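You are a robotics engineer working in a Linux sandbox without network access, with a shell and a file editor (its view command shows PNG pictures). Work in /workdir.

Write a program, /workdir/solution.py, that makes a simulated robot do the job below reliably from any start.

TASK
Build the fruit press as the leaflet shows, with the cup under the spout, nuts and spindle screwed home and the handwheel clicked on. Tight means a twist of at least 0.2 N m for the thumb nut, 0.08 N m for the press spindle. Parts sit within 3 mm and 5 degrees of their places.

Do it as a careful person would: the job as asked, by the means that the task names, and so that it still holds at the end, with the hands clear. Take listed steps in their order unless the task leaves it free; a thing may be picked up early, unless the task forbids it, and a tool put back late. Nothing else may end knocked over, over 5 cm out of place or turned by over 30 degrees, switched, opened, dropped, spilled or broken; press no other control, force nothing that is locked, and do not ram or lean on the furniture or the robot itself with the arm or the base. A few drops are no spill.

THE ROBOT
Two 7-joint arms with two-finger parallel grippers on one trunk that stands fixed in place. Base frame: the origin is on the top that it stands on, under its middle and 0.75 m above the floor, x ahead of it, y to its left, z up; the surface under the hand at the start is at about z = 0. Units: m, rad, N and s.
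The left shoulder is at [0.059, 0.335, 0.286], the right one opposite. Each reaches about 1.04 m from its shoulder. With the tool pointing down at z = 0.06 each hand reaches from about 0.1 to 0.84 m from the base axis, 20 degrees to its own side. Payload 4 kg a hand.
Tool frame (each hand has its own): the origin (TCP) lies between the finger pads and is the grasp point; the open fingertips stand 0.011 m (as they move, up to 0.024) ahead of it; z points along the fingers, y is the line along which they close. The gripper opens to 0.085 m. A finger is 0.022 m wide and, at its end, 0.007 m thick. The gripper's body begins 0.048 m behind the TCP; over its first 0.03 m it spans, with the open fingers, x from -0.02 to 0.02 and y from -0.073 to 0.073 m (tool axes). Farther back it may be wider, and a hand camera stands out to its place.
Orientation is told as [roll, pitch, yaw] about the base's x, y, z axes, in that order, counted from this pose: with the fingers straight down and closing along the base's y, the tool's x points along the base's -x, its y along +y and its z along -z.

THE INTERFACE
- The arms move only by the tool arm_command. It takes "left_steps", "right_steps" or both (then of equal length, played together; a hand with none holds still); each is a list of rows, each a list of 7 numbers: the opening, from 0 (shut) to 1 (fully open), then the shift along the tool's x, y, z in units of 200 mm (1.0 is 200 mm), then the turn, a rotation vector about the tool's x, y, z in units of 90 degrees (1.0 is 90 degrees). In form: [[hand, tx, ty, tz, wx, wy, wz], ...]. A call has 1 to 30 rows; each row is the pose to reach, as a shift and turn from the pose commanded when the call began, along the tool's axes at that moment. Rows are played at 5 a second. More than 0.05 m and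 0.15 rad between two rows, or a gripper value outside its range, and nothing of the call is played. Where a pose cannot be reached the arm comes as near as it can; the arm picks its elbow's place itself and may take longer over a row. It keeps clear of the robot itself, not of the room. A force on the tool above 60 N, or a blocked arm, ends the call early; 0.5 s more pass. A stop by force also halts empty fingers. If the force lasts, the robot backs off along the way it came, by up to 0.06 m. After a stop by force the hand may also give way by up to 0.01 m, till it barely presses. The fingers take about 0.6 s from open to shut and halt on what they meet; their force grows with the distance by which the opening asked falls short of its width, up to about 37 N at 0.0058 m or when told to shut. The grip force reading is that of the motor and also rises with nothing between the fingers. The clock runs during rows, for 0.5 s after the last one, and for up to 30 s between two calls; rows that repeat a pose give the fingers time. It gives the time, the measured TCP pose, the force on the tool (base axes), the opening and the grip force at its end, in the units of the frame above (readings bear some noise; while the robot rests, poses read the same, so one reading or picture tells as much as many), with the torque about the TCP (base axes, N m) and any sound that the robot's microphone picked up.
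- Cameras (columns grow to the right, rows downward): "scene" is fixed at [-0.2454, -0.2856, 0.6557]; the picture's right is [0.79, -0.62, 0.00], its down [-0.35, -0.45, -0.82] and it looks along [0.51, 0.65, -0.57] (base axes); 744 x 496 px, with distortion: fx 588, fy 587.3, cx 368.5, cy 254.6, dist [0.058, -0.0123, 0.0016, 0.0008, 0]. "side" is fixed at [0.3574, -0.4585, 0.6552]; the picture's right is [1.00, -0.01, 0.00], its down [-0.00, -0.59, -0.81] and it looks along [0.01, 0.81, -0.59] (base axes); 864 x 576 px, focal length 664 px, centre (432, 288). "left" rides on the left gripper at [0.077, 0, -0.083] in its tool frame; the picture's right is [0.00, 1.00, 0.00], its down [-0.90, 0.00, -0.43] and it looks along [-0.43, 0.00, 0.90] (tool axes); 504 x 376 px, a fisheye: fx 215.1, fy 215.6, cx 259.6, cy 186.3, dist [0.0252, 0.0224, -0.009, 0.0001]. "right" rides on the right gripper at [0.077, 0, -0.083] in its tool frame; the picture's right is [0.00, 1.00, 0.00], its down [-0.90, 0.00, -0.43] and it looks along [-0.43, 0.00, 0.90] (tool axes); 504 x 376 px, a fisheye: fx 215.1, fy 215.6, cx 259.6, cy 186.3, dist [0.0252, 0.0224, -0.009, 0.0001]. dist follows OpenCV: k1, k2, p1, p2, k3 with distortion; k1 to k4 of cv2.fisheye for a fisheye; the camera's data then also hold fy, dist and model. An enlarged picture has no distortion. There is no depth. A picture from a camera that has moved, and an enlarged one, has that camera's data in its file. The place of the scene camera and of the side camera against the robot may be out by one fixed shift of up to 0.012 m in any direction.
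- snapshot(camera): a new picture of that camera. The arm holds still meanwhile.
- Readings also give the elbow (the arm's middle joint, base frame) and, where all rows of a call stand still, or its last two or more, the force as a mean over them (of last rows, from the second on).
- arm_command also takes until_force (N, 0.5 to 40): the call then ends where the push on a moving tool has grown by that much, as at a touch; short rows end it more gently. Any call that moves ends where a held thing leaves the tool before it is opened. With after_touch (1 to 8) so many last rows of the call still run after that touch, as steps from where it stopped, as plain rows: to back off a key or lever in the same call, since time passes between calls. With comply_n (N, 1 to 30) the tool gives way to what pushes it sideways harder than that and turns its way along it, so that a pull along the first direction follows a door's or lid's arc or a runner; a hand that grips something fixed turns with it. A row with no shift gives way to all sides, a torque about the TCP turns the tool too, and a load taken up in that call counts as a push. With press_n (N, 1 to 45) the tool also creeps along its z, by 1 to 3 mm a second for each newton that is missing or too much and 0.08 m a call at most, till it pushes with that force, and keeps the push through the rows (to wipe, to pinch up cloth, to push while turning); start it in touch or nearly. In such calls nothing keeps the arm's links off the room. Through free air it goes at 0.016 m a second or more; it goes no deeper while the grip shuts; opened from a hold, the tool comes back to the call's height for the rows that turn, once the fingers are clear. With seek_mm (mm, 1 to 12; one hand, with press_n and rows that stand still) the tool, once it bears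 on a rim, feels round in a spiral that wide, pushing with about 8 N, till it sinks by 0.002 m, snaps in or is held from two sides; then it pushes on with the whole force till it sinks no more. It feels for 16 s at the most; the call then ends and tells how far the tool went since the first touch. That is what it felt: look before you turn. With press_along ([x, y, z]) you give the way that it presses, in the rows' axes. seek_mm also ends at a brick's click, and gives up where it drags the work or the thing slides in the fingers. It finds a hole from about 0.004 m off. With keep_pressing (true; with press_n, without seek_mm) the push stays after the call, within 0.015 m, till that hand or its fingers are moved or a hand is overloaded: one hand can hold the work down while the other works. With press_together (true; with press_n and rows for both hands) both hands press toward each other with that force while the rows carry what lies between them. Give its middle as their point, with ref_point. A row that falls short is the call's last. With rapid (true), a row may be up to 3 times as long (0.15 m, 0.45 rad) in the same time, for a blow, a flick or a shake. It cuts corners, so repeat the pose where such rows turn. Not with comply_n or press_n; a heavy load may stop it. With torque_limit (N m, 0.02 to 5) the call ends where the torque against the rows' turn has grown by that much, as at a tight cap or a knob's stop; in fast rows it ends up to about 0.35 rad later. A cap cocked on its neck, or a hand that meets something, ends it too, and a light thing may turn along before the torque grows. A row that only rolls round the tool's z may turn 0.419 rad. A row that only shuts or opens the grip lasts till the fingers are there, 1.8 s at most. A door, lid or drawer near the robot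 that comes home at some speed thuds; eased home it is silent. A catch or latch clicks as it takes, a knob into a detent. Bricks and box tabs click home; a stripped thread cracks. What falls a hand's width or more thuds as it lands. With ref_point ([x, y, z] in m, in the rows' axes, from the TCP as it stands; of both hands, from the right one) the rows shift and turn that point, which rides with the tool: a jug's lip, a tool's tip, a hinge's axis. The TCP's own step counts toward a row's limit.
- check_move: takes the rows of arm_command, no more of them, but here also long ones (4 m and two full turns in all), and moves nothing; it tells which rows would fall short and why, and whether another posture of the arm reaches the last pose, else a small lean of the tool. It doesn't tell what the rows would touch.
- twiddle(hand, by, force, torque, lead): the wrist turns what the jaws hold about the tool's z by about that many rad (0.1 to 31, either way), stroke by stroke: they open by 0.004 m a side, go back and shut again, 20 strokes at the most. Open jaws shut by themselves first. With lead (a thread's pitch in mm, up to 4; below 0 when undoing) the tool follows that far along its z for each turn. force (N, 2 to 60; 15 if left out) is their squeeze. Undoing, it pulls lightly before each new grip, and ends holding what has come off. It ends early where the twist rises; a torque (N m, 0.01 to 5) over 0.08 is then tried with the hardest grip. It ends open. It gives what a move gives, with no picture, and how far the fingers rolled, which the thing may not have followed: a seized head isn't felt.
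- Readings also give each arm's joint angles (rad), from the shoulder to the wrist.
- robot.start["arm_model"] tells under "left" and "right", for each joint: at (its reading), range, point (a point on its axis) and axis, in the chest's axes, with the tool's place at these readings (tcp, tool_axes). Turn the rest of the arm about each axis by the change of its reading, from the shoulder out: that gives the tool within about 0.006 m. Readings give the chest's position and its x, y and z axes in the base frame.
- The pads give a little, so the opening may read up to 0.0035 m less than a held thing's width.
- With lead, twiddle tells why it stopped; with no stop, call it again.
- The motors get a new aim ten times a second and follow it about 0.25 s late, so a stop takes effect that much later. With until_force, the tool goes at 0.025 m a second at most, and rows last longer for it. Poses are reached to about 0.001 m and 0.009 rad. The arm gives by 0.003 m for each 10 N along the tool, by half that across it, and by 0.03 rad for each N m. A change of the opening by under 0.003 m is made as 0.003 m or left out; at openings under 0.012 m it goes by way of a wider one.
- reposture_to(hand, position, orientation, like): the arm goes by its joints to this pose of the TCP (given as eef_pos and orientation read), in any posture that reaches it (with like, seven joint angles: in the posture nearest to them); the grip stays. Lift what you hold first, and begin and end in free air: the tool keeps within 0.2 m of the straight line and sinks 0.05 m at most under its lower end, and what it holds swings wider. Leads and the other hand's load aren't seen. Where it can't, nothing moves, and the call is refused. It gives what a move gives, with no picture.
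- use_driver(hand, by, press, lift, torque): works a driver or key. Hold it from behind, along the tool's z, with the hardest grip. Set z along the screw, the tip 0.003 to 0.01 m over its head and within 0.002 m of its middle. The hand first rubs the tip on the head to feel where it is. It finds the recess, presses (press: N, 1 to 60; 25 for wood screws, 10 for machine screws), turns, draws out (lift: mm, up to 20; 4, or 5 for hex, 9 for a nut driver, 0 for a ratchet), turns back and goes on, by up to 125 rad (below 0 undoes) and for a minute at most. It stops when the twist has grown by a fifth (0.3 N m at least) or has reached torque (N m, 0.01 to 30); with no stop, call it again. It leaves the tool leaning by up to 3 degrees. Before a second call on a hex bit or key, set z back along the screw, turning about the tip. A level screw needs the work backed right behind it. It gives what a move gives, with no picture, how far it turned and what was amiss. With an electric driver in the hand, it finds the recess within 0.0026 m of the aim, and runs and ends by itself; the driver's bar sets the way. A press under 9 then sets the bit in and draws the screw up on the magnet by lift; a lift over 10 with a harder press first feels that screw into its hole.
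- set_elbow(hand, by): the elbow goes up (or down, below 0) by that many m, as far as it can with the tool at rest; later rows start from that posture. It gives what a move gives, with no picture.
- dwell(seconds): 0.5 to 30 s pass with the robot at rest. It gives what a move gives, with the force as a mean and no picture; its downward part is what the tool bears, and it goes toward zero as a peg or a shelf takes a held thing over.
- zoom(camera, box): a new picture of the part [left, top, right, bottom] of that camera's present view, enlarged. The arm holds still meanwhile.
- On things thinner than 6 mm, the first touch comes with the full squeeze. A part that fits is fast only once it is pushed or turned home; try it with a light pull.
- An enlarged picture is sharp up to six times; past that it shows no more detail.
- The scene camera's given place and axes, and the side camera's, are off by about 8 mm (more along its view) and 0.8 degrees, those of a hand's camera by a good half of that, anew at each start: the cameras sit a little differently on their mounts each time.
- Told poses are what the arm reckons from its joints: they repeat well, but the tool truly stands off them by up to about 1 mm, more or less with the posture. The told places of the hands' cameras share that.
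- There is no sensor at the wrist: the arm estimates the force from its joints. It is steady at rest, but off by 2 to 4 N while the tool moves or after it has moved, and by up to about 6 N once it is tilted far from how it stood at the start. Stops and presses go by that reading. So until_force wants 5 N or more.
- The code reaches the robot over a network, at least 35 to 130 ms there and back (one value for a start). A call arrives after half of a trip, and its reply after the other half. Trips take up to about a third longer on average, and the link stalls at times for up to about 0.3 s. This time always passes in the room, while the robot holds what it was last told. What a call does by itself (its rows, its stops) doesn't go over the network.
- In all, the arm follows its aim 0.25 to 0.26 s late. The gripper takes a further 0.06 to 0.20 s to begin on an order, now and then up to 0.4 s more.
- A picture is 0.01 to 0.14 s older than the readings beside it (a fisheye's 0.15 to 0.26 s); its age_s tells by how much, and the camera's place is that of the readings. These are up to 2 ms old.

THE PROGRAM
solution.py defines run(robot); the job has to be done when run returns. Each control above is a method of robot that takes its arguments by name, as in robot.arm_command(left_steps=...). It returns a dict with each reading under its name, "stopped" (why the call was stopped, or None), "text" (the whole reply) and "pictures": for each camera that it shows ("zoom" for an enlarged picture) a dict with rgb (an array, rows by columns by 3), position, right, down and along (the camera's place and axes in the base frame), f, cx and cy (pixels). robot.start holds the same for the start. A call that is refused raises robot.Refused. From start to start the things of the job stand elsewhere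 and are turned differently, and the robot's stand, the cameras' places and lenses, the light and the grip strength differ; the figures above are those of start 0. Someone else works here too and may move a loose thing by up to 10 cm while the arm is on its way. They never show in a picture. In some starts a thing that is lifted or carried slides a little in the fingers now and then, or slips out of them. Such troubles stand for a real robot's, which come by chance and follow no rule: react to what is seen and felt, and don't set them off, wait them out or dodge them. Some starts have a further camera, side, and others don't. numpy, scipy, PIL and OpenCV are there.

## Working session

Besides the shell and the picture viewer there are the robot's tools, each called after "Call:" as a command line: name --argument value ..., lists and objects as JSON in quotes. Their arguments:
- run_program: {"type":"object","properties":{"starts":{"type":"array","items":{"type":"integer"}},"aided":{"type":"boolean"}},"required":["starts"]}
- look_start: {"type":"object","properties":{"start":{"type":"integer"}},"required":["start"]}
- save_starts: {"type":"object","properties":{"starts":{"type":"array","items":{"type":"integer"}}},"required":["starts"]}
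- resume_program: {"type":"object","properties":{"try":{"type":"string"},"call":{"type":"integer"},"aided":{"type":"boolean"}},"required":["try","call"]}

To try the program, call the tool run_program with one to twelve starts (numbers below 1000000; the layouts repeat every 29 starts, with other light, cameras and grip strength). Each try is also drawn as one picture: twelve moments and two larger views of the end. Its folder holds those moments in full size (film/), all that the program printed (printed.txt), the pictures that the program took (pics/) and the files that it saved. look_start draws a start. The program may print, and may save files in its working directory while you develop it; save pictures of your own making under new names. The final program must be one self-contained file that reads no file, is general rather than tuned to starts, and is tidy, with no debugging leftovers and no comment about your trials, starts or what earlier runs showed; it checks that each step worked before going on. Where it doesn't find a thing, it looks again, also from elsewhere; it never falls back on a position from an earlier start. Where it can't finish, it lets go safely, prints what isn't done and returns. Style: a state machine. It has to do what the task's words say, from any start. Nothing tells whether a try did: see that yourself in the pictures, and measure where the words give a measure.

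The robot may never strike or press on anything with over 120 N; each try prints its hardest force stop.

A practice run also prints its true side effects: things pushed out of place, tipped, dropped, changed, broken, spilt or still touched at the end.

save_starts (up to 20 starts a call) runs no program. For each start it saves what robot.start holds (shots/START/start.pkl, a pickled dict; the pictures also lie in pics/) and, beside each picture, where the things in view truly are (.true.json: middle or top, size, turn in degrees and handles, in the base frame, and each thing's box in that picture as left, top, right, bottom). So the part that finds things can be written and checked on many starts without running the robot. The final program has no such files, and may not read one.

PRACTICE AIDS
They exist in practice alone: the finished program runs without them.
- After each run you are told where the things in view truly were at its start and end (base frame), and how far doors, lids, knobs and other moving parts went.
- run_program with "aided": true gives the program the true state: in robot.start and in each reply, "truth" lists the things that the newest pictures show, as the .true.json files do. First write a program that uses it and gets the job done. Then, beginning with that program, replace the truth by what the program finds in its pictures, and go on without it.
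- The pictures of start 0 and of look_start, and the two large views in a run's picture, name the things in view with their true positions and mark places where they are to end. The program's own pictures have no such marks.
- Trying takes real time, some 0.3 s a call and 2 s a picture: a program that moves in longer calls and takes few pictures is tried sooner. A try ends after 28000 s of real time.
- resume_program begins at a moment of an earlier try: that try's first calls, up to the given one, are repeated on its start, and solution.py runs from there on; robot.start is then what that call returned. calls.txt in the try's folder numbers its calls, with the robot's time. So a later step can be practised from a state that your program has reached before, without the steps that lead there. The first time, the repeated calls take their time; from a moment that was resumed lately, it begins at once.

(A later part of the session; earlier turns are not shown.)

```bash
cd /workdir; cat src/a_geometry.py src/b_shapes.py
```

```text
"""Builds the fruit press.

The hand cameras survey the table and find every part by its edges. A state machine then takes the
parts in the leaflet's order: look, grip, carry, fit, check. Lengths are in mm and poses are 4 x 4
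matrices in the base frame; angles are in degrees, except for joints and rotation vectors (rad).
"""
import functools
from dataclasses import dataclass, field, replace
from enum import Enum, auto
from operator import itemgetter

import cv2
import numpy as np
from scipy import ndimage
from scipy.spatial.transform import Rotation

# ------------------------------------------------------------------------------------- geometry

inv = np.linalg.inv
norm = np.linalg.norm


def frame(position=(0, 0, 0), axes=np.eye(3)):
    pose = np.eye(4)
    pose[:3, :3], pose[:3, 3] = axes, position
    return pose


def shift(x=0.0, y=0.0, z=0.0):
    return frame((x, y, z))


def turn(axis, degrees):
    c, s = np.cos(np.radians(degrees)), np.sin(np.radians(degrees))
    i, j = {"x": (1, 2), "y": (2, 0), "z": (0, 1)}[axis]
    pose = np.eye(4)
    pose[i, i], pose[i, j], pose[j, i], pose[j, j] = c, -s, s, c
    return pose


def flat(x, y, yaw, z=0.0):
    return shift(x, y, z) @ turn("z", yaw)


def twist(vector):
    """The pose for a shift and a rotation vector."""
    return frame(vector[:3], Rotation.from_rotvec(vector[3:]).as_matrix())


def untwist(pose):
    return np.r_[pose[:3, 3], Rotation.from_matrix(pose[:3, :3]).as_rotvec()]


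def apply(pose, points):
    return np.asarray(points) @ pose[:3, :3].T + pose[:3, 3]


def raised(pose, height):
    return shift(z=height) @ pose


def yaw_of(pose):
    return np.degrees(np.arctan2(pose[1, 0], pose[0, 0]))


def angle_between(a, b):
    return np.degrees(np.arctan2(norm(np.cross(a, b)), np.dot(a, b)))


def wrap(angle, period=360.0):
    return (angle + period / 2) % period - period / 2


def polygon(sides, radius, start=0.0):
    angles = np.radians(start) + 2 * np.pi * np.arange(sides) / sides
    return radius * np.c_[np.cos(angles), np.sin(angles)]


def hexagon(apothem):
    return polygon(6, apothem / np.cos(np.pi / 6))


def rectangle(x0, x1, y0, y1):
    return np.array([[x0, y0], [x1, y0], [x1, y1], [x0, y1]], float)


def spun(corners, degrees):
    return np.asarray(corners) @ turn("z", degrees)[:2, :2].T


def attitudes_of(step, period):
    """Turns in all directions, about step degrees apart, of a thing that repeats itself round z with a period."""
    found = []
    for lean in np.linspace(0, 180, int(180 / step) + 2):
        for roll in np.linspace(0, period, int(period / step * abs(np.sin(np.radians(lean)))) + 1, endpoint=False):
            found += [turn("z", yaw) @ turn("y", lean) @ turn("z", roll) for yaw in np.arange(0, 360, step)]
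    return found


def distance_to_segment(points, a, b):
    share = np.clip((points - a) @ (b - a) / ((b - a) @ (b - a)), 0, 1)
    return norm(points - a - share[..., None] * (b - a), axis=-1)


# --------------------------------------------------------------------------------------- shapes


class Shape:
    """A thing's sharp edges, round sides and convex solids in its own frame, its tints, and those of its small parts."""

    SPACING = 3.0

    def __init__(self, *tints, trim=None):
        self.tints, self.trim = tints or ("grey",), trim
        self.edges = np.empty((0, 6))
        self.rounds = []
        self.solids = []

    def line(self, a, b):
        a, b = np.array(a, float), np.array(b, float)
        count = int(np.clip(norm(b - a) / self.SPACING, 4, 30))
        share = np.arange(1, count + 1)[:, None] / (count + 1)
        along = np.tile((b - a) / norm(b - a), (count, 1))
        self.edges = np.r_[self.edges, np.c_[a + share * (b - a), along]]
        return self

    def path(self, corners, z):
        for a, b in zip(corners, corners[1:]):
            self.line((*a, z), (*b, z))
        return self

    def outline(self, corners, z):
        return self.path([*corners, corners[0]], z)

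    def ring(self, radius, z, at=(0, 0), span=(0, 360)):
        count = int(np.clip(np.radians(span[1] - span[0]) * radius / self.SPACING, 24, 90))
        angles = np.radians(np.interp(np.arange(count) + 0.5, (0, count), span))
        c, s = np.cos(angles), np.sin(angles)
        self.edges = np.r_[self.edges, np.c_[at[0] + radius * c, at[1] + radius * s, z + 0 * c, -s, c, 0 * c]]
        return self

    def prism(self, corners, z0, z1):
        corners = np.array(corners, float)
        normals = (np.roll(corners, -1, 0) - corners)[:, ::-1] * (1, -1)
        normals /= norm(normals, axis=1)[:, None] * np.sign((normals * (corners - corners.mean(0))).sum())
        planes = np.r_[np.c_[normals, 0 * normals[:, 0], (normals * corners).sum(1)], [[0, 0, 1, z1], [0, 0, -1, -z0]]]
        vertices = np.array([(*corner, z) for z in (z0, z1) for corner in corners])
        self.solids.append((vertices, planes))
        return self

    def block(self, corners, z0, z1):
        """A prism with the edges of both its faces."""
        return self.prism(corners, z0, z1).outline(corners, z0).outline(corners, z1)

    def box(self, corners, z0, z1):
        """A prism with all its edges."""
        for corner in corners:
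            self.line((*corner, z0), (*corner, z1))
        return self.block(corners, z0, z1)

    def sides(self, radius, z0, z1, at=(0, 0)):
        self.rounds.append((radius, z0, z1, np.array(at, float)))
        return self

    def rod(self, radius, z0, z1, at=(0, 0)):
        return self.sides(radius, z0, z1, at).prism(polygon(24, radius) + at, z0, z1)

    def wall(self, inner, outer, z0, z1):
        """The solid between two outlines with equally many corners."""
        for k in range(len(inner)):
            self.prism([inner[k - 1], outer[k - 1], outer[k], inner[k]], z0, z1)
        return self

    def points(self, eye):
        """Edge points with their directions, the outlines of round sides as seen from the eye included."""
        found = [self.edges]
        for radius, z0, z1, at in self.rounds:
            count = int(np.clip((z1 - z0) / 2, 4, 14))
            towards = eye[:2] - at
            spread = np.arccos(min(radius / (norm(towards) + 1e-6), 1))
            for angle in np.arctan2(towards[1], towards[0]) + np.array([-spread, spread]):
                rows = np.tile([*(at + radius * np.array([np.cos(angle), np.sin(angle)])), 0, 0, 0, 1.0], (count, 1))
                rows[:, 2] = np.linspace(z0, z1, count + 2)[1:-1]
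                found.append(rows)
        found = np.concatenate(found)
        return found[:, :3], found[:, 3:]

    def visible(self, eye, most):
        """An even choice of the edge points that the eye sees."""
        points, along = self.points(eye)
        chosen = np.arange(0, len(points), len(points) // (3 * most) + 1)
        chosen = chosen[~self.hides(points[chosen], eye, -0.5)]
        chosen = chosen[np.linspace(0, len(chosen) - 1, min(most, len(chosen))).astype(int)]
        return points[chosen], along[chosen]

    def hides(self, points, eye, margin):
        """Which points a solid, grown by the margin, hides from the eye."""
        planes, firsts = self.faces
        outside = planes[:, :3] @ points.T - planes[:, 3:] - margin
        rate = planes[:, :3] @ (eye - points).T
        crossing = -outside / np.where(abs(rate) < 1e-9, 1e-9, rate)
        enters = np.maximum.reduceat(np.where(rate < 0, crossing, 0), firsts).clip(0)
        return (enters < np.minimum.reduceat(np.where(rate >= 0, crossing, 1), firsts)).any(0)

    def distances(self, points):
        """About how far each point is outside the solids."""
        planes, firsts = self.faces
        return np.maximum.reduceat(planes[:, :3] @ points.T - planes[:, 3:], firsts).min(0)

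    def faces(self):
        """The planes of all solids, and where those of each solid begin."""
        planes = [planes for _, planes in self.solids]
        return np.concatenate(planes), np.cumsum([0, *map(len, planes)])[:-1]

    def vertices(self):
        return np.concatenate([vertices for vertices, _ in self.solids])

    def skin(self):
        """Points all over the solids' surfaces."""
        found = [self.vertices]
        for vertices, planes in self.solids:
            ticks = [np.linspace(low, high, int((high - low) / 7) + 2) for low, high in zip(vertices.min(0), vertices.max(0))]
            grid = np.stack(np.meshgrid(*ticks), -1).reshape(-1, 3)
            depth = (planes[:, 3] - grid @ planes[:, :3].T).min(1)
            found.append(grid[(depth > -0.01) & (depth < 3)])
        return np.concatenate(found)

    def inner(self):
        """Points spread evenly through the solids."""
        points = np.random.default_rng(0).uniform(self.vertices.min(0), self.vertices.max(0), (3000, 3))
        return points[self.distances(points) < -0.8][:200]

    def centre(self):
        return (self.vertices.min(0) + self.vertices.max(0)) / 2

    def radius(self):
        return norm(self.vertices - self.centre, axis=1).max()


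POST_Y, POST_TOP, STUD_TOP, PLATFORM, SEAT_X = 83.0, 166.0, 201.0, 60.0, 96.0
STAVE_RADIUS, STAVE_LENGTH = 39.5, 70.0
RACK_SLOTS = [shift(x, y, 12) for x in (-36, 36) for y in (-40, 0, 40)]


def stand_shape():
    """x points from the platform's middle to the cup's seat."""
    shape = Shape("green", trim="grey").prism(rectangle(-69, 69, -99, 99), 0, 11).prism(rectangle(0, 129, -32, 32), 0, 11)
    for z in (2, 10):
        shape.path([(-70, -88), (-70, 88)], z).path([(130, -21), (130, 21)], z)
        for side in (1, -1):
            for a, b in (((-58, 100), (58, 100)), ((70, 88), (70, 36)), ((73, 33), (118, 33))):
                shape.path(np.array([a, b]) * (1, side), z)
    for at in ((0, POST_Y), (0, -POST_Y)):
        shape.rod(7, 30, POST_TOP, at).ring(7, POST_TOP, at).rod(4, POST_TOP, STUD_TOP - 1, at).ring(3.1, STUD_TOP, at)
    shape.ring(69.5, PLATFORM - 2).prism(polygon(36, 69.5), 50, PLATFORM - 2)
    return shape.ring(25, 15, (SEAT_X, 0)).ring(22.4, 15, (SEAT_X, 0))


def cup_shape():
    shape = Shape().ring(21, 38.6).ring(18.7, 38.6).ring(21, 0).sides(21, 0, 38.6)
    return shape.prism(polygon(24, 21), 0, 38.6)


def pan_shape():
    """x points along the spout."""
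    shape = Shape().ring(62, 23, span=(14, 346)).ring(58.5, 23, span=(14, 346)).ring(62, 0, span=(20, 340))
    shape.outline(hexagon(33.6), 16).prism(hexagon(33.6), 0, 16).prism(polygon(24, 62), 0, 4)
    for k in range(6):
        shape.path(spun([(48.2, -12), (48.2, 12)], 30 + 60 * k), 18)
        shape.outline(spun([(39, 0), (48.6, -6), (48.6, 6)], 60 * k), 16)
    for k in range(1, 24):
        shape.prism(spun(rectangle(58.5, 61.4, -8.2, 8.2), 15 * k), 0, 23)
    for side in (1, -1):
        shape.path([(64, 11.8 * side), (86, 11.8 * side), (86, 9 * side), (64, 9 * side)], 13.7)
    return shape.prism(rectangle(58, 86, -11.8, 11.8), 0, 13.7)


def stave_shape():
    return Shape("oak", trim="wood").box(rectangle(-18, 18, -4, 4), 0, STAVE_LENGTH)


def hoop_shape():
    """x points to a corner."""
    shape = Shape().outline(hexagon(48.5), 16).outline(hexagon(36.5), 16).outline(hexagon(48.5), 0)
    return shape.outline(hexagon(44.3), 0).wall(hexagon(36.5), hexagon(48.5), 0, 16)


def plunger_shape():
    return Shape().ring(34, 12).ring(34, 2).rod(34, 0, 12).rod(9, 14, 77).ring(7.8, 78)


def yoke_shape():
    shape = Shape("green", trim="brass").block(rectangle(-99, 99, -15, 15), 0, 16).ring(13, 20).ring(6.75, 20).rod(13, 16, 20)
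    for z in (0, 16):
        shape.ring(4.7, z, (POST_Y, 0)).ring(4.7, z, (-POST_Y, 0))
    return shape


def holder_shape():
    return Shape().ring(26, 30).ring(7.4, 30).ring(26, 0).rod(26, 0, 30)


def nut_shape():
    return Shape("brass").ring(13.8, 16).ring(4.2, 16).ring(13.8, 5).rod(13.8, 5, 16).ring(8.5, 0).ring(4.2, 0).rod(8.5, 0, 5)


def spindle_shape():
    """From the tip up: thread, head and the handwheel's pin."""
    shape = Shape().rod(5.3, 1.5, 26).rod(14, 26, 41).rod(5, 41, 53)
    return shape.ring(3.8, 0).ring(14, 26).ring(14, 41).ring(3.7, 54)


def wheel_shape():
    return Shape("red").ring(27.3, 14).ring(27.3, 0).ring(12, 16).prism(polygon(24, 27.3), 0, 14).prism(polygon(12, 11), 14, 18)


def rack_shape(filled):
    shape = Shape("grey", *["oak"] * filled).block(rectangle(-64.5, 64.5, -54.5, 54.5), 0, 12)
    for slot in RACK_SLOTS:
        corners = rectangle(-22, 22, -6.5, 6.5) + slot[:2, 3]
        shape.prism(corners, 12, 22).path(corners[:2], 22).path(corners[2:], 22)
        if filled:
            shape.box(rectangle(-18, 18, -4, 4) + slot[:2, 3], 12, 12 + STAVE_LENGTH)
    return shape


def leaflet_shape():
    """A board that leans back by 30 degrees; x points from the middle of its lower edge to its back."""
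    shape = Shape()
    for x in np.arange(0, 150, 7.5):
        shape.prism(rectangle(x, 165, -213, 213), x * 1.732, (x + 7.5) * 1.732)
    return shape


def fingertip(gap):
    """How far the fingertips stand ahead of the TCP."""
    return np.sqrt(58.0**2 - (gap / 2 - 6) ** 2) - 34


@functools.lru_cache(maxsize=None)
def gripper_shape(gap):
    """The hand in the tool frame; its edges are those of the light strip on each finger pad."""
    shape, tip, half = Shape(), fingertip(gap), gap / 2
    for side in (1, -1):
        for start, end, width, outer in ((0, 6, 11, 8), (6, 28, 11, 13), (28, 38, 11, 20), (38, 44, 13, 26), (44, 52, 18, 34), (52, 66, 20, 48)):
            shape.prism(rectangle(-width, width, half, min(half + outer, 75)) * (1, side), tip - end, tip - start)
        for y in (half + 1.6, half + 6.65):
            shape.line((11, side * y, tip - 36.6), (11, side * y, tip - 2.6))
        for z in (tip - 36.6, tip - 2.6):
            shape.line((11, side * (half + 1.6), z), (11, side * (half + 6.65), z))
    knuckles = min(half + 64, 75)
    shape.prism(rectangle(-20, 20, -knuckles, knuckles), -93, -48).prism(polygon(12, 44), -170, -80)
    shape.prism(rectangle(-56, -30, -18, 18), -118, -80).prism(rectangle(30, 80, -46, 46), -170, -135)
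    return shape


CAMERA_BODY = Shape().prism(rectangle(66, 102, -16, 16), -114, -79).prism(rectangle(38, 70, -16, 16), -130, -100)
```

```bash
cd /workdir; cat src/c_vision.py src/d_arms.py
```

```text
# --------------------------------------------------------------------------------------- vision

CAMERA_MOUNT = frame((76.8, 0, -82.5), [[0, -0.90268, -0.43031], [1, 0, 0], [0, -0.43031, 0.90268]])
TINTS = [("wood", 0, 0), ("oak", 0.14, 0), ("oak", 0.2, -0.2), ("oak", 0.05, 0.2), ("grey", -0.22, 0.33), ("green", -0.63, 0.15),
         ("green", -0.42, 0.26), ("red", 0.76, 0.28), ("red", 0.2, 0.38), ("brass", 0.04, -0.65), ("blue", -1.0, 0.9)]
DIRECTIONS = 8


def chroma(rgb):
    """The logarithms of red and of blue over green."""
    logs = np.log(cv2.blur(np.asarray(rgb, np.float32), (3, 3)) + 4)
    return logs[..., ::2] - logs[..., 1:2]


def direction_of(x, y):
    return np.rint(np.arctan2(y, x) * DIRECTIONS / np.pi).astype(int) % DIRECTIONS


class Lens:
    """A hand camera: its fisheye's data, how it renders the table's wood, and how far it sits off its told mount."""

    def __init__(self, picture):
        self.data, self.error = picture, np.zeros(6)
        colours = chroma(picture["rgb"]).reshape(-1, 2)
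        self.wood = np.median(colours[(abs(colours - (0.35, -0.52)) < (0.25, 0.37)).all(1)], 0)

    @property
    def mount(self):
        return CAMERA_MOUNT @ twist(self.error)

    def box_around(self, ray, half_angle):
        """The square of the fisheye picture that spans an angle (rad) to each side of a ray."""
        data = self.data
        off_axis = np.arctan2(norm(ray[:2]), ray[2])
        bent = off_axis * (1 + np.dot(data["dist"][:4], off_axis ** np.array([2, 4, 6, 8])))
        middle = np.array([data["cx"], data["cy"]]) + data["f"] * bent * ray[:2] / (norm(ray[:2]) + 1e-9)
        size = np.array(data["rgb"].shape[1::-1])
        half = np.clip(data["f"] * half_angle, size[0] / 12, size[1] / 2)
        middle = np.clip(middle, half, size - half)
        return [int(round(value)) for value in (*(middle - half), *(middle + half))]


class View:
    """An enlarged picture of a hand camera, with the pose and opening that the hand had."""

    def __init__(self, picture, lens, tcp, gap):
        left, _, right = np.linalg.svd(np.array([picture["right"], picture["down"], picture["along"]]).T)
        self.tool = frame(tcp, left @ right @ CAMERA_MOUNT[:3, :3].T)
        self.lens, self.gap = lens, gap
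        self.rgb = np.asarray(picture["rgb"], np.uint8)
        self.focal, self.middle = picture["f"], np.array([picture["cx"], picture["cy"]])

    @property
    def camera(self):
        return self.tool @ self.lens.mount

    @property
    def eye(self):
        return self.camera[:3, 3]

    @property
    def gripper(self):
        return gripper_shape(round(self.gap, 1)), self.tool

    def pixels(self, seen):
        """Pixels of points given in the camera's frame."""
        return self.middle + self.focal * seen[..., :2] / np.maximum(seen[..., 2:], 1e-3)

    def project(self, points):
        return self.pixels(apply(inv(self.camera), points))

    def inside(self, pixels, border=4):
        return ((pixels >= border) & (pixels < np.array(self.rgb.shape[1::-1]) - 1 - border)).all(-1)

    def shows(self, points, border=4):
        return self.inside(self.project(points), border)

    def scale_at(self, point):
        """Pixels for each mm."""
        return self.focal / max(apply(inv(self.camera), point)[2], 1)

    def levels(self):
        """The picture on a root scale, where dark edges count as much as bright ones."""
        return np.uint8(15.7 * np.sqrt(self.rgb + np.float32(8)) + 0.5)

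    def tints(self):
        """For each pixel, the nearest of the TINTS, which are given by their chroma over that of the table's wood."""
        colours = chroma(self.rgb) - np.float32(self.lens.wood)
        return np.uint8(np.argmin([((colours - np.float32(tint)) ** 2).sum(-1) for _, *tint in TINTS], 0))

    def tinted(self, *tints):
        """Which pixels have one of the tints; glare passes for any light one, and most readily for brass."""
        found = np.array([name in tints for name, _, _ in TINTS])[self.tints]
        if tints[0] == "brass":
            return found | (self.rgb[..., 1] > 190)
        return found | (self.rgb[..., 0] > 245) if {"brass", "grey", "oak"} & set(tints) else found

    def edge_distances(self):
        """At half size, for each direction of the normal, the distance (px of the full size) to the nearest edge."""
        image = cv2.pyrDown(self.levels)
        edges = cv2.Canny(image, 20, 40, L2gradient=True) > 0
        dx, dy = (cv2.Sobel(image, cv2.CV_32F, *order) for order in ((1, 0), (0, 1)))
        angles = np.arctan2(2 * (dx * dy).sum(-1), (dx * dx - dy * dy).sum(-1)) * DIRECTIONS / (2 * np.pi)
        masks = [edges & (abs(wrap(angles - k, DIRECTIONS)) < 0.9) for k in range(DIRECTIONS)]
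        return np.uint8([2 * cv2.distanceTransform(np.uint8(~mask), cv2.DIST_L2, 3).clip(0, 127) for mask in masks])

    def silhouette(self, bodies):
        mask, to_camera = np.zeros(self.rgb.shape[:2], np.uint8), inv(self.camera)
        for shape, pose in bodies:
            for vertices, _ in shape.solids:
                seen = apply(to_camera @ pose, vertices)
                if seen[:, 2].min() > 1:
                    cv2.fillConvexPoly(mask, cv2.convexHull(np.int32(np.rint(self.pixels(seen)).clip(-9000, 9000))), 1)
        return mask > 0

    def nearest_edges(self, pixels, normals, reach, tints):
        """Offset (px) and contrast of the best edge within reach along each normal, beside one of the tints.

        Grey things mirror other tints, so any edge will do for them.
        """
        step = max(0.5, reach / 12)
        low, high = np.int32(pixels.min(0) - 2 * reach - 6).clip(0), np.int32(pixels.max(0) + 2 * reach + 7)
        image = cv2.GaussianBlur(np.float32(self.levels[low[1]:high[1], low[0]:high[0]]), (0, 0), max(0.8, step))
        offsets = step * np.arange(-np.ceil(reach / step) - 2, np.ceil(reach / step) + 2.5)
        profile = 0
        for aside in (-3 * step, 0, 3 * step):
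            starts = pixels - low + aside * normals[:, ::-1] * (1, -1)
            grid = (starts[:, None] + offsets[:, None] * normals[:, None]).astype(np.float32)
            profile = profile + cv2.remap(image, grid, None, cv2.INTER_CUBIC, borderMode=cv2.BORDER_REPLICATE) / 3
        slope = norm(profile[:, 2:] - profile[:, :-2], axis=2)
        before, here, after, offsets = slope[:, :-2], slope[:, 1:-1], slope[:, 2:], offsets[2:-2]
        merit = np.where((here > before) & (here >= after), np.sqrt(here) * np.exp(-((offsets / reach) ** 2)), 0)
        if "grey" not in tints:
            grid = np.float32(pixels[:, None] + offsets[:, None] * normals[:, None])
            merit *= cv2.remap(cv2.dilate(np.uint8(self.tinted(*tints)), np.ones((7, 7))), grid, None, cv2.INTER_NEAREST)
        best = np.arange(len(pixels)), merit.argmax(1)
        a, b, c = before[best], here[best], after[best]
        return offsets[best[1]] + step * 0.5 * (a - c) / np.minimum(a - 2 * b + c, -1e-6), np.where(merit[best] > 0, b, 0)


def hidden(points, eye, bodies):
    """Which points lie behind or in one of the bodies."""
    found = np.zeros(len(points), bool)
    for shape, pose in bodies:
        back = inv(pose)
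        found[~found] = shape.hides(apply(back, points[~found]), apply(back, eye), 0.5)
    return found


class Matches:
    """The edge points of a shape that one view shows, each paired with an edge of the picture."""

    FAINTEST = 2.5

    def __init__(self, view, shape, pose, reach, others=()):
        self.view, camera = view, view.camera
        eye = apply(inv(pose), camera[:3, 3])
        points, along = shape.points(eye)
        to_camera = inv(camera) @ pose
        seen = apply(to_camera, points)
        shown = (seen[:, 2] > 10) & view.inside(view.pixels(seen))
        shown[shown] = ~shape.hides(points[shown], eye, -0.5)
        shown[shown] = ~hidden(apply(pose, points[shown]), view.eye, others)
        self.points, pixels = points[shown], view.pixels(seen[shown])
        tangents = view.pixels(apply(to_camera, self.points + 0.1 * along[shown])) - pixels
        self.normals = tangents[:, ::-1] * (1, -1) / (norm(tangents, axis=1)[:, None] + 1e-12)
        self.scale = view.focal / np.median(seen[shown, 2]) if shown.any() else 1.0
        self.reach = max(reach * self.scale, 1.5)
        offsets, contrast = view.nearest_edges(pixels, self.normals, self.reach, (*shape.tints, shape.trim)) if shown.any() else np.zeros((2, 0))
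        self.targets = pixels + offsets[:, None] * self.normals
        self.weights = np.where(contrast > self.FAINTEST, np.minimum(contrast / 12, 1), 0)

    def linearise(self, pose):
        """Misses (mm), their weights, and their slopes by a twist of the thing and of the camera."""
        to_camera = inv(self.view.camera) @ pose
        seen = apply(to_camera, self.points)
        misses = ((self.view.pixels(seen) - self.targets) * self.normals).sum(1)
        weights = self.weights / (1 + (misses / max(self.reach / 4, 0.5)) ** 2)
        slope = np.c_[self.normals, -(self.normals * seen[:, :2]).sum(1) / seen[:, 2]] * self.view.focal / seen[:, 2:] / self.scale
        local = slope @ to_camera[:3, :3]
        return misses / self.scale, weights, np.c_[local, np.cross(self.points, local)], -np.c_[slope, np.cross(seen, slope)]

    def agreeing(self, pose):
        """For each point, whether the picture has an edge right on it."""
        return (self.weights > 0) & (abs(self.linearise(pose)[0]) < max(1.0, 0.9 / self.scale))


def fit(shape, pose, views, doubt, reaches, others=(), plane=np.eye(4)):
    """Moves a shape onto the edges of the views; returns its pose and the share of its edges that are there.

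    doubt is how far its middle may be off (3 in mm) and it may be turned (3 in degrees), along the axes of
    the plane. Its size is left a little free, so that a slight misfit does not pass for a change of distance.
    """
    stiffness = 1 / np.r_[doubt[:3], np.radians(doubt[3:]), 0.3 / shape.radius] ** 2
    axes = frame(shape.centre, pose[:3, :3].T @ plane[:3, :3])
    turned, lever = axes[:3, :3], np.cross(np.eye(3), shape.centre)
    to_own = np.block([[turned, lever @ turned], [np.zeros((3, 3)), turned]])
    first, moved = pose, np.zeros(7)
    for reach in reaches:
        matches = [Matches(view, shape, pose, reach, [*others, view.gripper]) for view in views]
        for _ in range(4):
            system, pull = np.diag(stiffness), stiffness * moved
            for match in matches:
                misses, weights, slopes, _ = match.linearise(pose)
                slopes = np.c_[slopes @ to_own, (slopes[:, :3] * (match.points - shape.centre)).sum(1)]
                system = system + slopes.T @ (slopes * weights[:, None])
                pull = pull + slopes.T @ (weights * (misses + slopes[:, 6] * moved[6]))
            moved = moved - np.linalg.solve(system, pull)
            pose = first @ axes @ twist(moved[:6]) @ inv(axes)
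    agreeing = np.concatenate([Matches(view, shape, pose, 1.6, [*others, view.gripper]).agreeing(pose) for view in views])
    return pose, agreeing.sum() / max(len(agreeing), 15)


def edge_support(shape, views, places, attitudes, slack):
    """Yields for each attitude how well the shape's edges would lie on edges of the views at each place."""
    sights = []
    for view in views:
        to_camera = inv(view.camera)
        middles = np.float32(apply(to_camera, places))
        near = np.flatnonzero(view.inside(view.pixels(middles), -0.5 * shape.radius * view.focal / middles[:, 2:].clip(1)))
        if len(near):
            middle = places[near].mean(0)
            merits = np.float32(np.exp(-0.5 * (np.arange(256) / (slack * view.scale_at(middle))) ** 2))
            table = np.pad(merits[view.edge_distances], ((0, 0), (1, 1), (1, 1)), constant_values=-1)
            sights.append((view, to_camera, near, middle, middles[near], table))
    for attitude in attitudes:
        hits, seen = np.zeros((2, len(places)), np.float32)
        for view, to_camera, near, middle, middles, table in sights:
            points, along = shape.visible(apply(inv(attitude), view.eye - middle), 48)
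            offsets, along = apply(attitude, points) @ to_camera[:3, :3].T, along @ (to_camera @ attitude)[:3, :3].T
            there = apply(to_camera, middle) + offsets
            tangents = view.pixels(there + along) - view.pixels(there)
            x, y, z = (middles[:, axis] + np.float32(offsets[:, axis, None]) for axis in range(3))
            zoom = np.float32(view.focal / 2) / z.clip(1)
            columns = np.int32(x * zoom + np.float32(view.middle[0] / 2 + 1.5)).clip(0, table.shape[2] - 1)
            rows = np.int32(y * zoom + np.float32(view.middle[1] / 2 + 1.5)).clip(0, table.shape[1] - 1)
            layers = np.int32(direction_of(tangents[:, 1:], -tangents[:, :1]))
            found = table.take((layers * table.shape[1] + rows) * table.shape[2] + columns)
            hits[near] += found.clip(0).sum(0)
            seen[near] += (found >= 0).sum(0)
        yield hits / (seen + 12)


def calibrate(lens, finger_views, shape, pose, views):
    """Finds how the camera sits on its mount, from the hand's own fingers and a thing seen from several sides."""
    lens.error = np.zeros(6)
    shifts = np.mgrid[-9:9:0.8, -9:9:0.8, -16:16:1.5].reshape(3, -1).T
    support = 0
    for view in finger_views:
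        places = view.tool[:3, 3] - shifts @ view.camera[:3, :3].T
        support = support + next(edge_support(view.gripper[0], [view], places, [frame(axes=view.tool[:3, :3])], 0.6))
    lens.error[:3] = shifts[support.argmax()]
    stiffness = 1 / np.array([5, 5, 8, 0.015, 0.015, 0.015, 50, 50, 1.0, 0.002, 0.002, 0.5]) ** 2
    first, moved = pose, np.r_[lens.error, np.zeros(6)]
    for reach in (12, 10, 8, 6, 4, 3, 2, 1.5, 1, 1, 0.7):
        fingers = [Matches(view, *view.gripper, min(reach, 2.0)) for view in finger_views]
        matches = [Matches(view, shape, pose, reach, [view.gripper]) for view in views]
        for _ in range(4):
            system, pull = np.diag(stiffness), stiffness * moved
            for match in fingers + matches:
                on_hand = match in fingers
                misses, weights, by_thing, by_camera = match.linearise(match.view.tool if on_hand else pose)
                slopes = np.c_[by_camera, by_thing * (not on_hand)]
                weights = weights * (4 if on_hand else 0.3)
                system = system + slopes.T @ (slopes * weights[:, None])
                pull = pull + slopes.T @ (weights * misses)
            moved = moved - np.linalg.solve(system, pull)
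            lens.error, pose = moved[:6], first @ twist(moved[6:])
    return pose


# ----------------------------------------------------------------------------------------- arms

SHOULDERS = {"left": np.array([60, 330, 285.8]), "right": np.array([60, -330, 285.8])}
JOINT_SIGNS = {"left": np.array([-1, 1, 1, 1, 1, 1, 1]), "right": np.array([1, 1, -1, 1, -1, 1, -1])}
JOINT_LIMITS = np.array([3.054, 2.199, 3.054, 2.531, 3.054, 2.042, 3.054])
UPPER_ARM, FOREARM, WRIST = 420.8, 314.4, 309.5
PARKED = np.array([0.1, 0.05, 0, 0.6, 0, 1.3, 0])
DOWN = np.diag([-1.0, 1.0, -1.0, 1.0])
FULL_OPENING = 85.0


def pointing(yaw, pitch=0.0):
    """Fingers down, camera opposite the yaw's direction; a positive pitch raises the camera."""
    return turn("z", yaw) @ turn("y", pitch) @ DOWN


def bearing(side, pose):
    """The direction of a place from an arm's shoulder."""
    x, y, _ = pose[:3, 3] - SHOULDERS[side]
    return np.degrees(np.arctan2(y, x))


def ball_joint(angles):
    return turn("z", angles[0]) @ turn("y", angles[1]) @ turn("z", angles[2])


def ball_angles(axes):
    return np.array([np.arctan2(axes[1, 2], axes[0, 2]), np.arccos(np.clip(axes[2, 2], -1, 1)), np.arctan2(axes[2, 1], -axes[2, 0])])


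def forward(side, joints):
    """The elbow's and the wrist's place and the tool's pose."""
    angles = np.degrees(joints * JOINT_SIGNS[side])
    elbow = frame(SHOULDERS[side]) @ ball_joint(angles[:3]) @ shift(z=UPPER_ARM)
    wrist = elbow @ turn("y", angles[3]) @ shift(z=FOREARM)
    return elbow[:3, 3], wrist[:3, 3], wrist @ ball_joint(angles[4:] + (0, 0, 180)) @ shift(z=WRIST)


def posture(side, tool, swivel=0.0):
    """Joints for a tool pose, with the elbow swivelled (degrees) from straight up; None if out of range."""
    wrist = tool[:3, 3] - WRIST * tool[:3, 2] - SHOULDERS[side]
    length = norm(wrist)
    cosine = (length**2 - UPPER_ARM**2 - FOREARM**2) / (2 * UPPER_ARM * FOREARM)
    if abs(cosine) > 0.97:
        return None
    bend = np.arccos(cosine)
    lean = np.arccos(wrist[2] / length) - np.arctan2(FOREARM * np.sin(bend), UPPER_ARM + FOREARM * cosine)
    bearing = np.arctan2(wrist[1], wrist[0])
    shoulder = np.array([bearing, lean, 0.0])
    upper = ball_joint(np.degrees(shoulder))
    if swivel:
        upper = twist(np.r_[0, 0, 0, np.radians(swivel) * wrist / length]) @ upper
        shoulder = ball_angles(upper)
        if abs(shoulder[2]) > np.pi / 2:
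            shoulder = wrap(shoulder * (1, -1, 1) + (np.pi, 0, np.pi), 2 * np.pi)
    hand = ball_angles((upper @ turn("y", np.degrees(bend))).T @ tool @ turn("z", 180))
    joints = np.r_[shoulder, bend, hand] * JOINT_SIGNS[side]
    return joints if (abs(joints) < JOINT_LIMITS - 0.03).all() else None


def swivel_of(side, joints):
    elbow, wrist, _ = forward(side, joints)
    line, upper = wrist - SHOULDERS[side], elbow - SHOULDERS[side]
    aside = np.cross(line, (0, 0, 1))
    return np.degrees(np.arctan2(upper @ aside, upper @ np.cross(aside, line) / norm(line)))


class Setback(Exception):
    """Something did not go as planned."""


class Slipped(Setback):
    """The held part has left the fingers."""


class Hand:
    """One arm with its gripper and camera."""

    def __init__(self, robot, side):
        self.robot, self.side = robot, side
        self.lens = Lens(robot.start["pictures"][side])
        self.read(robot.start)
        self.aim, self.opening = self.tool, min(self.gap, FULL_OPENING)
        self.held_width = None

    def read(self, reply):
        def reading(name):
            return np.array(reply[f"{self.side}_{name}"], float)

        axes = Rotation.from_euler("xyz", reading("orientation")).as_matrix()
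        self.tool = frame(1000 * reading("eef_pos"), axes) @ DOWN
        self.joints, self.gap = reading("joint angles"), 1000 * float(reading("finger_gap"))
        self.reply = reply

    def holds(self, width):
        return max(width - 5, width / 2) < self.gap < width + 5

    def call(self, control, **arguments):
        """Works a control; afterwards the aim is where the tool is. Returns whether a stop that was asked for came."""
        self.read(getattr(self.robot, control)(**arguments))
        self.aim, stopped = self.tool, self.reply["stopped"]
        if self.held_width and (not self.holds(self.held_width) or "left the tool" in (stopped or "")):
            raise Slipped("the part slipped out of the fingers")
        if stopped and not {"until_force", "seek_mm", "torque"} & set(arguments):
            raise Setback(stopped)
        return bool(stopped)

    def play(self, poses, **options):
        """Plays one row for each pose."""
        steps = [untwist(inv(self.aim) @ pose) / np.repeat([200, np.pi / 2], 3) for pose in poses]
        rows = [[self.opening / FULL_OPENING, *map(float, step)] for step in steps]
        stopped = self.call("arm_command", **{f"{self.side}_steps": rows}, **options)
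        if not stopped and "press_n" not in options:
            self.aim = poses[-1]
        return stopped

    def move(self, goal, pace=30.0, settle=2, **options):
        """Goes straight to a pose, by about pace mm a row."""
        start, way = self.aim, untwist(inv(self.aim) @ goal)
        count = int(max(norm(way[:3]) / pace, norm(way[3:]) / 0.13)) + 1
        poses = [start @ twist(way * k / count) for k in range(1, count + 1)] + [goal] * settle
        return any(self.play(poses[first:first + 30], **options) for first in range(0, len(poses), 30))

    def feel(self, goal, force=12.0, pace=5.0):
        """Goes slowly to a pose; returns whether it touched something on the way."""
        return self.move(goal, pace, until_force=force)

    def home_in(self, goal):
        """Goes to a pose near by, and takes up what the joints' friction leaves over."""
        for _ in range(5):
            miss = untwist(inv(self.tool) @ goal)
            if norm(miss[:3]) < 0.35 and norm(miss[3:]) < 0.005:
                break
            if norm(miss[:3]) < 6:
                self.move(self.aim @ twist(miss))
            elif self.feel(self.aim @ twist(miss)):
                raise Setback("the hand touched something on its way")

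    def rise(self, height):
        self.move(raised(self.aim, height), pace=12)

    def set_opening(self, opening):
        self.opening, self.held_width = float(np.clip(opening, 0, FULL_OPENING)), None
        if abs(self.gap - self.opening) > 1.5:
            self.play([self.aim] * 3)

    def swing(self, joints, halvings=2):
        """Goes by the joints to a posture; a way that the robot refuses is cut up, and a short piece is gone straight."""
        tool = forward(self.side, joints)[2]
        angles = Rotation.from_matrix((tool @ DOWN)[:3, :3]).as_euler("xyz")
        try:
            self.call("reposture_to", hand=self.side, position=(tool[:3, 3] / 1000).tolist(), orientation=angles.tolist(), like=joints.tolist())
        except self.robot.Refused:
            if halvings:
                self.swing((self.joints + joints) / 2, halvings - 1)
                self.swing(joints, halvings - 1)
            else:
                self.move(tool)
        self.aim = tool

    def zoom(self, box):
        return View(self.robot.zoom(camera=self.side, box=box)["pictures"]["zoom"], self.lens, self.tool[:3, 3], self.gap)

    def look(self, point, radius):
        """An enlarged picture of the ball around a point."""
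        ray = apply(inv(self.tool @ self.lens.mount), point)
        return self.zoom(self.lens.box_around(ray, np.arctan2(radius, norm(ray))))

    def look_about(self):
        """Six enlarged pictures that cover what lies beyond the fingers."""
        middle = int(self.lens.data["cx"])
        return [self.zoom([middle + left, top, middle + left + 120, top + 120]) for left in (-170, -60, 50) for top in (0, 110)]
```

```bash
cd /workdir; cat src/e_space.py src/f_parts.py
```

```text
# ----------------------------------------------------------------------------------- free space

MAP_ORIGIN, MAP_CELL, MAP_SIZE = np.array([-160.0, -900.0]), 2.5, (400, 780)
MAST = np.array([0, 0, 90.0]), np.array([-210, 0, 900.0])
CLAMP = Shape().rod(52, 0, 80).prism(rectangle(-120, 72, -32, 32), 0, 108)
COLUMNS = Shape().rod(45, 0, 330, SHOULDERS["left"][:2]).rod(45, 0, 330, SHOULDERS["right"][:2])


def cells_of(points):
    """Row and column of the map's cell under each point."""
    cells = np.rint((points[..., :2] - MAP_ORIGIN) / MAP_CELL).astype(int)
    return cells[..., 0].clip(0, MAP_SIZE[0] - 1), cells[..., 1].clip(0, MAP_SIZE[1] - 1)


def height_map(things):
    """The height of the highest solid over each cell."""
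    heights = np.zeros(MAP_SIZE, np.float32)
    solids = [apply(pose, vertices) for shape, pose in things for vertices, _ in shape.solids]
    for vertices in sorted(solids, key=lambda solid: solid[:, 2].max()):
        hull = cv2.convexHull(np.column_stack(cells_of(vertices)[::-1]).astype(np.int32))
        cv2.fillConvexPoly(heights, hull, float(vertices[:, 2].max()))
    return heights


def hand_skin(gap):
    return np.r_[gripper_shape(float(round(gap))).skin, CAMERA_BODY.skin]


def links(side, joints):
    """The arm's column, upper arm, forearm and wrist, each as two ends and a radius."""
    elbow, wrist, tool = forward(side, joints)
    shoulder = SHOULDERS[side]
    return [(shoulder * (1, 1, 0), shoulder, 52), (shoulder, elbow, 60), (elbow, wrist, 56), (wrist, apply(tool, (0, 0, -150)), 48)]


class Space:
    """The room that one arm has: among the things on the table, the walls, the mast and the other arm."""

    LAYER, CEILING, AMPLE = 4.0, 360.0, 60.0

    def __init__(self, heights, corner, postures):
        self.corner, self.postures = corner, postures
        layers, taken, beside = [], None, None
        for z in np.arange(0, self.CEILING, self.LAYER):
            if taken is None or (taken != (heights > z + 1)).any():
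                taken = heights > z + 1
                beside = cv2.distanceTransform(np.uint8(~taken), cv2.DIST_L2, 5)
                beside = np.uint8(np.clip(beside - 0.5, 0, self.AMPLE / MAP_CELL) * MAP_CELL)
            layers.append(np.minimum(beside, layers[-1] + np.uint8(self.LAYER)) if layers else beside)
        self.field = np.array(layers)

    def distances(self, points):
        """From each point to the nearest thing or wall."""
        layer = (points[..., 2] / self.LAYER).astype(int).clip(0, len(self.field) - 1)
        found = self.field[(layer, *cells_of(points))].astype(float)
        return np.minimum(found, (self.corner - points[..., :2]).min(-1))

    def around(self, points):
        """The room around a body; below zero by how much of it is inside something."""
        distances = self.distances(points)
        return distances.min() - 0.2 * (distances <= 0).sum()

    def for_posture(self, side, joints, skin):
        """The room around an arm whose hand has this skin."""
        own, other = links(side, joints), [link for name in SHOULDERS if name != side for link in links(name, self.postures[name])]
        points = apply(forward(side, joints)[2], skin)
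        rooms = [self.around(points), 3 * points[:, 2].min() + 12]
        spine = np.concatenate([np.linspace(a, b, 7) for a, b, _ in own[1:]])
        radii = np.repeat([radius for _, _, radius in own[1:]], 7)
        rooms.append((self.corner - spine[1:, :2] - radii[1:, None]).min())
        rooms.append((self.distances(spine[7:]) - radii[7:]).min() + 25)
        for a, b, radius in [*other, (*MAST, 25)]:
            rooms.append((distance_to_segment(spine, a, b) - radii).min() - radius)
        for a, b, radius in [*other, (*MAST, 25), *own[:2]]:
            rooms.append(distance_to_segment(points[::9], a, b).min() - radius)
        return min(rooms)

    def reach(self, side, tool, skin):
        """The posture with most room and ease for a tool pose, and that room; None if there is none."""
        options = []
        for swivel in (0, 20, -20, 40, -40):
            joints = posture(side, tool, swivel)
            if joints is not None:
                options.append((joints, self.for_posture(side, joints, skin)))
                if not swivel and options[0][1] > 8 and strain(joints) < 1:
                    break
        return max(options, key=lambda option: min(option[1], 15) - strain(option[0]), default=None)

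    def passable(self, side, start, end, skin, margin):
        """Whether the way between two postures has the margin, or near its ends at least the room that they have."""
        count = int(norm((end - start) * (700, 600, 400, 500, 300, 330, 130)) / 14) + 2
        ends = [self.for_posture(side, joints, skin) - 1 for joints in (start, end)]
        for k in np.random.default_rng(0).permutation(count - 1) + 1:
            needed = min(margin, ends[0] + 1.5 * (k - 1), ends[1] + 1.5 * (count - k - 1))
            if self.for_posture(side, start + (end - start) * k / count, skin) < needed:
                return False
        return True

    def routes(self, side, start, end, skin):
        """Ways from one posture to another, short and roomy ones first: a straight rise, then postures to swing through.

        The last posture may lie straight above the end.
        """
        @functools.lru_cache(maxsize=None)
        def room(joints):
            return self.for_posture(side, np.array(joints), skin)

        def stations(joints):
            tool, swivel = forward(side, joints)[2], swivel_of(side, joints)
            found = [(0, [joints])]
            for height in (50, 100, 160, 230):
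                lifted = posture(side, raised(tool, height), swivel)
                if lifted is None or abs(lifted - found[-1][1][0]).max() > 0.7:
                    break
                found.append((height, [lifted]))
            found = [(height, path) for height, path in found if not height or room(tuple(path[0])) > 3]
            drawn_up = [np.r_[joints[0], lean, 0, bend, 0, wrist, joints[6]] for lean, bend, wrist in ((0.15, 1.25, 1.74), (0.3, 0.7, 1.6))]
            return found + [(height, [*path, high]) for height, path in found for high in drawn_up]

        @functools.lru_cache(maxsize=None)
        def clear(a, b, margin):
            return self.passable(side, np.array(a), np.array(b), skin, margin)

        found = [(rise, [*up, *down[::-1]], (rise + drop) / 400) for rise, up in stations(start) for drop, down in stations(end)]
        found.sort(key=lambda way: way[2] + abs(np.diff(way[1], axis=0)).max(1).sum() + 0.4 * len(way[1]))
        for margin in (28, 12, 3):
            for rise, path, _ in found:
                stops = [*map(tuple, path)]
                if all(room(stop) > margin for stop in stops[1:-1]) and all(clear(a, b, margin) for a, b in zip(stops, stops[1:])):
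                    yield rise, path[1:]


def strain(joints):
    """A cost for joints near their limits, an elbow that is swung out, and a stretched elbow or wrist."""
    slack = np.array([0.45, 0.2, 0.3, 0.2, 0.3, 0.2, 0.6])
    near_limits = (np.clip(1 - (JOINT_LIMITS - abs(joints)) / slack, 0, None) ** 2).sum()
    return 6 * near_limits + 3 * abs(joints[2]) + 16 * max(0.5 - joints[3], 0) + 6 * max(0.35 - abs(joints[5]), 0)


# ---------------------------------------------------------------------------------------- parts


@dataclass(eq=False)
class Pinch:
    """Where the pads meet a part: they close along the y axis of the place, and their tips pass it by up to reach."""

    place: np.ndarray
    width: float
    play: float
    reach: float
    cost: float = 0.0

    @property
    def opening(self):
        return min(self.width + 2 * self.play, FULL_OPENING)

    def grip(self, pitch, depth):
        """The tool's pose in the part's frame."""
        return self.place @ pointing(0, pitch) @ shift(z=depth - fingertip(self.width))


@dataclass(eq=False)
class Kind:
    """A sort of thing: its shape, how often it repeats itself round its z axis, how it can lie and be held."""

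    name: str
    shape: Shape
    symmetry: int
    rests: list
    pinches: list = field(default_factory=list)
    reversible: bool = False
    lookalikes: list = field(default_factory=list)

    def turns(self):
        """The changes of pose that leave it as it is."""
        ends = [np.eye(4), shift(z=2 * self.shape.centre[2]) @ OVERTURNED][:1 + self.reversible]
        return [end @ turn("z", 360 * k / self.symmetry) for end in ends for k in range(self.symmetry)]

    @functools.lru_cache(maxsize=None)
    def admits(self, pinch, pitch, depth):
        """Whether the open hand is clear of it in a grip."""
        return self.shape.distances(apply(pinch.grip(pitch, depth), hand_skin(pinch.opening))).min() > -0.5

    def resting(self, rest):
        """The pose on the table with the middle over the origin."""
        pose = rest @ shift(*-self.shape.centre)
        return raised(pose, -apply(pose, self.shape.vertices)[:, 2].min())


ROUND = 24
UPRIGHT, ON_FACE, ON_SIDE, OVERTURNED = np.eye(4), turn("x", 90), turn("y", 90), turn("y", 180)
SPOUT_UP = turn("y", -60)  # Let go like this, the pan settles upright.
STAND = Kind("stand", stand_shape(), 1, [UPRIGHT], lookalikes=[turn("z", 180)])
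LEAFLET = Kind("leaflet", leaflet_shape(), 1, [UPRIGHT])
RACK = Kind("rack", rack_shape(False), 2, [UPRIGHT])
FULL_RACK = Kind("rack", rack_shape(True), 2, [UPRIGHT])
HOLDER = Kind("holder", holder_shape(), ROUND, [UPRIGHT])
CUP = Kind("cup", cup_shape(), ROUND, [UPRIGHT, ON_SIDE, OVERTURNED], [Pinch(shift(z=21), 42, 9, 7)],
           lookalikes=[shift(z=38.6) @ OVERTURNED])
PAN = Kind("pan", pan_shape(), 1, [UPRIGHT, OVERTURNED, SPOUT_UP],
           [*(Pinch(turn("z", azimuth) @ flat(60.6, 0, yaw, 18), 3.5, 2, 6.5) for azimuth in (180, 120, -120, 60, -60) for yaw in (90, -90)),
            *(Pinch(flat(77, 0, yaw, 7) @ OVERTURNED, 23.6, 6, 6, cost=6) for yaw in (0, 180))],
           lookalikes=[turn("z", azimuth) for azimuth in range(60, 360, 60)])
STAVE = Kind("stave", stave_shape(), 2, [UPRIGHT, ON_FACE, ON_SIDE],
             [Pinch(shift(z=60), 8, 7, 8), Pinch(flat(0, 0, 90, 60), 36, 6, 8, cost=3), Pinch(flat(0, 0, 90, 40), 36, 5, 6, cost=8),
              Pinch(shift(z=35) @ ON_FACE, 70, 5, 6, cost=10)],
             reversible=True)
HOOP = Kind("hoop", hoop_shape(), 6, [UPRIGHT, OVERTURNED, ON_FACE],
            [Pinch(turn("z", 30) @ flat(42.5, 0, yaw, z), 12, 5, 4.5, cost) for z, cost in ((13, 0), (6, 6)) for yaw in (90, -90)],
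            lookalikes=[shift(z=16) @ OVERTURNED])
PLUNGER = Kind("plunger", plunger_shape(), ROUND, [UPRIGHT, turn("y", 111)], [Pinch(shift(z=68), 18, 8, 7)])
YOKE = Kind("yoke", yoke_shape(), 2, [UPRIGHT, OVERTURNED, ON_FACE, ON_SIDE],
            [*(Pinch(shift(x, 0, 10), 30, 8, 7, cost=abs(x) / 6) for x in (0, 35, -35)),
             *(Pinch(shift(x, 0, 8) @ ON_FACE, 16, 8, 7, cost=6) for x in (30, -30))])
NUT = Kind("nut", nut_shape(), ROUND, [UPRIGHT, OVERTURNED, ON_SIDE], [Pinch(shift(z=10.5), 27.6, 8, 7.5)],
           lookalikes=[shift(z=16) @ OVERTURNED])
SPINDLE = Kind("spindle", spindle_shape(), ROUND, [ON_SIDE],
               [Pinch(shift(z=33.5), 28, 8, 5.5), *(Pinch(shift(z=27) @ turn("x", roll), 54, 6, 6, cost=8) for roll in (90, -90))],
               lookalikes=[shift(z=67) @ OVERTURNED])
WHEEL = Kind("handwheel", wheel_shape(), ROUND, [UPRIGHT, OVERTURNED, ON_SIDE], [Pinch(shift(z=9), 55, 9, 6)],
             lookalikes=[shift(z=18) @ OVERTURNED])


@dataclass(eq=False)
class Thing:
    """A thing on the table, or in its place on another one."""

    kind: Kind
    pose: np.ndarray
    on: "Thing" = None

    @property
    def body(self):
        return self.kind.shape, self.pose

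    @property
    def middle(self):
        return apply(self.pose, self.kind.shape.centre)

    @property
    def bottom(self):
        return apply(self.pose, self.kind.shape.vertices)[:, 2].min()

    @property
    def top(self):
        return apply(self.pose, self.kind.shape.vertices)[:, 2].max()

    def rides_on(self, other):
        return self.on is not None and (self.on is other or self.on.rides_on(other))

    def distance_from(self, pose):
        """How far (mm and degrees) it is from a pose, or from the nearest one that looks the same."""
        shifted = norm(self.middle - apply(pose, self.kind.shape.centre))
        if self.kind.symmetry == ROUND:
            return shifted, min(angle_between((self.pose @ same)[:3, 2], pose[:3, 2]) for same in self.kind.turns[::ROUND])
        return shifted, np.degrees(min(norm(untwist(inv(pose) @ self.pose @ same)[3:]) for same in self.kind.turns))

    def is_at(self, pose, millimetres, degrees):
        return bool(np.less(self.distance_from(pose), (millimetres, degrees)).all())

    def sits_at(self, pose, perch=0.0):
        """Whether it stands in a place or up to its perch above it; heights are seen less well than the rest."""
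        height = self.middle[2] - apply(pose, self.kind.shape.centre)[2]
        return -6 < height < perch + 4.5 and self.is_at(raised(pose, height), 2.8, 4.5)


@dataclass(eq=False)
class Step:
    """One step of the leaflet: a part's place on a base thing, and how it gets there.

    The part is let down from the hover height, after a look at the base within the focus radius. One
    that has to be screwed or pressed home first comes to rest by its perch above the place. One whose
    grip would get in the way is let go by its drop above it.
    """

    name: str
    kind: Kind
    base: Kind
    place: np.ndarray
    hover: float
    focus: float
    perch: float = 0.0
    lead: float = 0.0
    torque: float = 0.0
    drop: float = 0.0
    part: Thing = None
    done: bool = False
    attempts: int = 0
    daring: int = 0
    failures: list = field(default_factory=list)


def leaflet_steps():
    """The staves by the posts come first, while they can be held by their edges."""
    slots = [turn("z", azimuth) @ flat(STAVE_RADIUS, 0, 90, 4) for azimuth in (90, -90, 150, -150, 30, -30)]
    return [
        Step("cup", CUP, STAND, shift(SEAT_X, 0, 14), 10, 70),
        Step("pan", PAN, STAND, shift(z=PLATFORM), 14, 100),
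        *(Step(f"stave {number}", STAVE, PAN, slot, 22, 55) for number, slot in enumerate(slots, 1)),
        Step("hoop", HOOP, PAN, shift(z=61), 19, 85, drop=5.5),
        Step("plunger", PLUNGER, HOOP, shift(z=-45), 68, 75),
        Step("yoke", YOKE, STAND, flat(0, 0, 90, POST_TOP), 42, 130),
        *(Step(f"thumb nut {number}", NUT, YOKE, shift(x, 0, 16), 28, 70, 8.4, 1.25, 0.3) for number, x in ((1, POST_Y), (2, -POST_Y))),
        Step("spindle", SPINDLE, YOKE, shift(z=-5.5), 36, 70, 12.2, 3.0, 0.15),
        Step("handwheel", WHEEL, YOKE, shift(z=36), 22, 90, 2.8),
    ]
```

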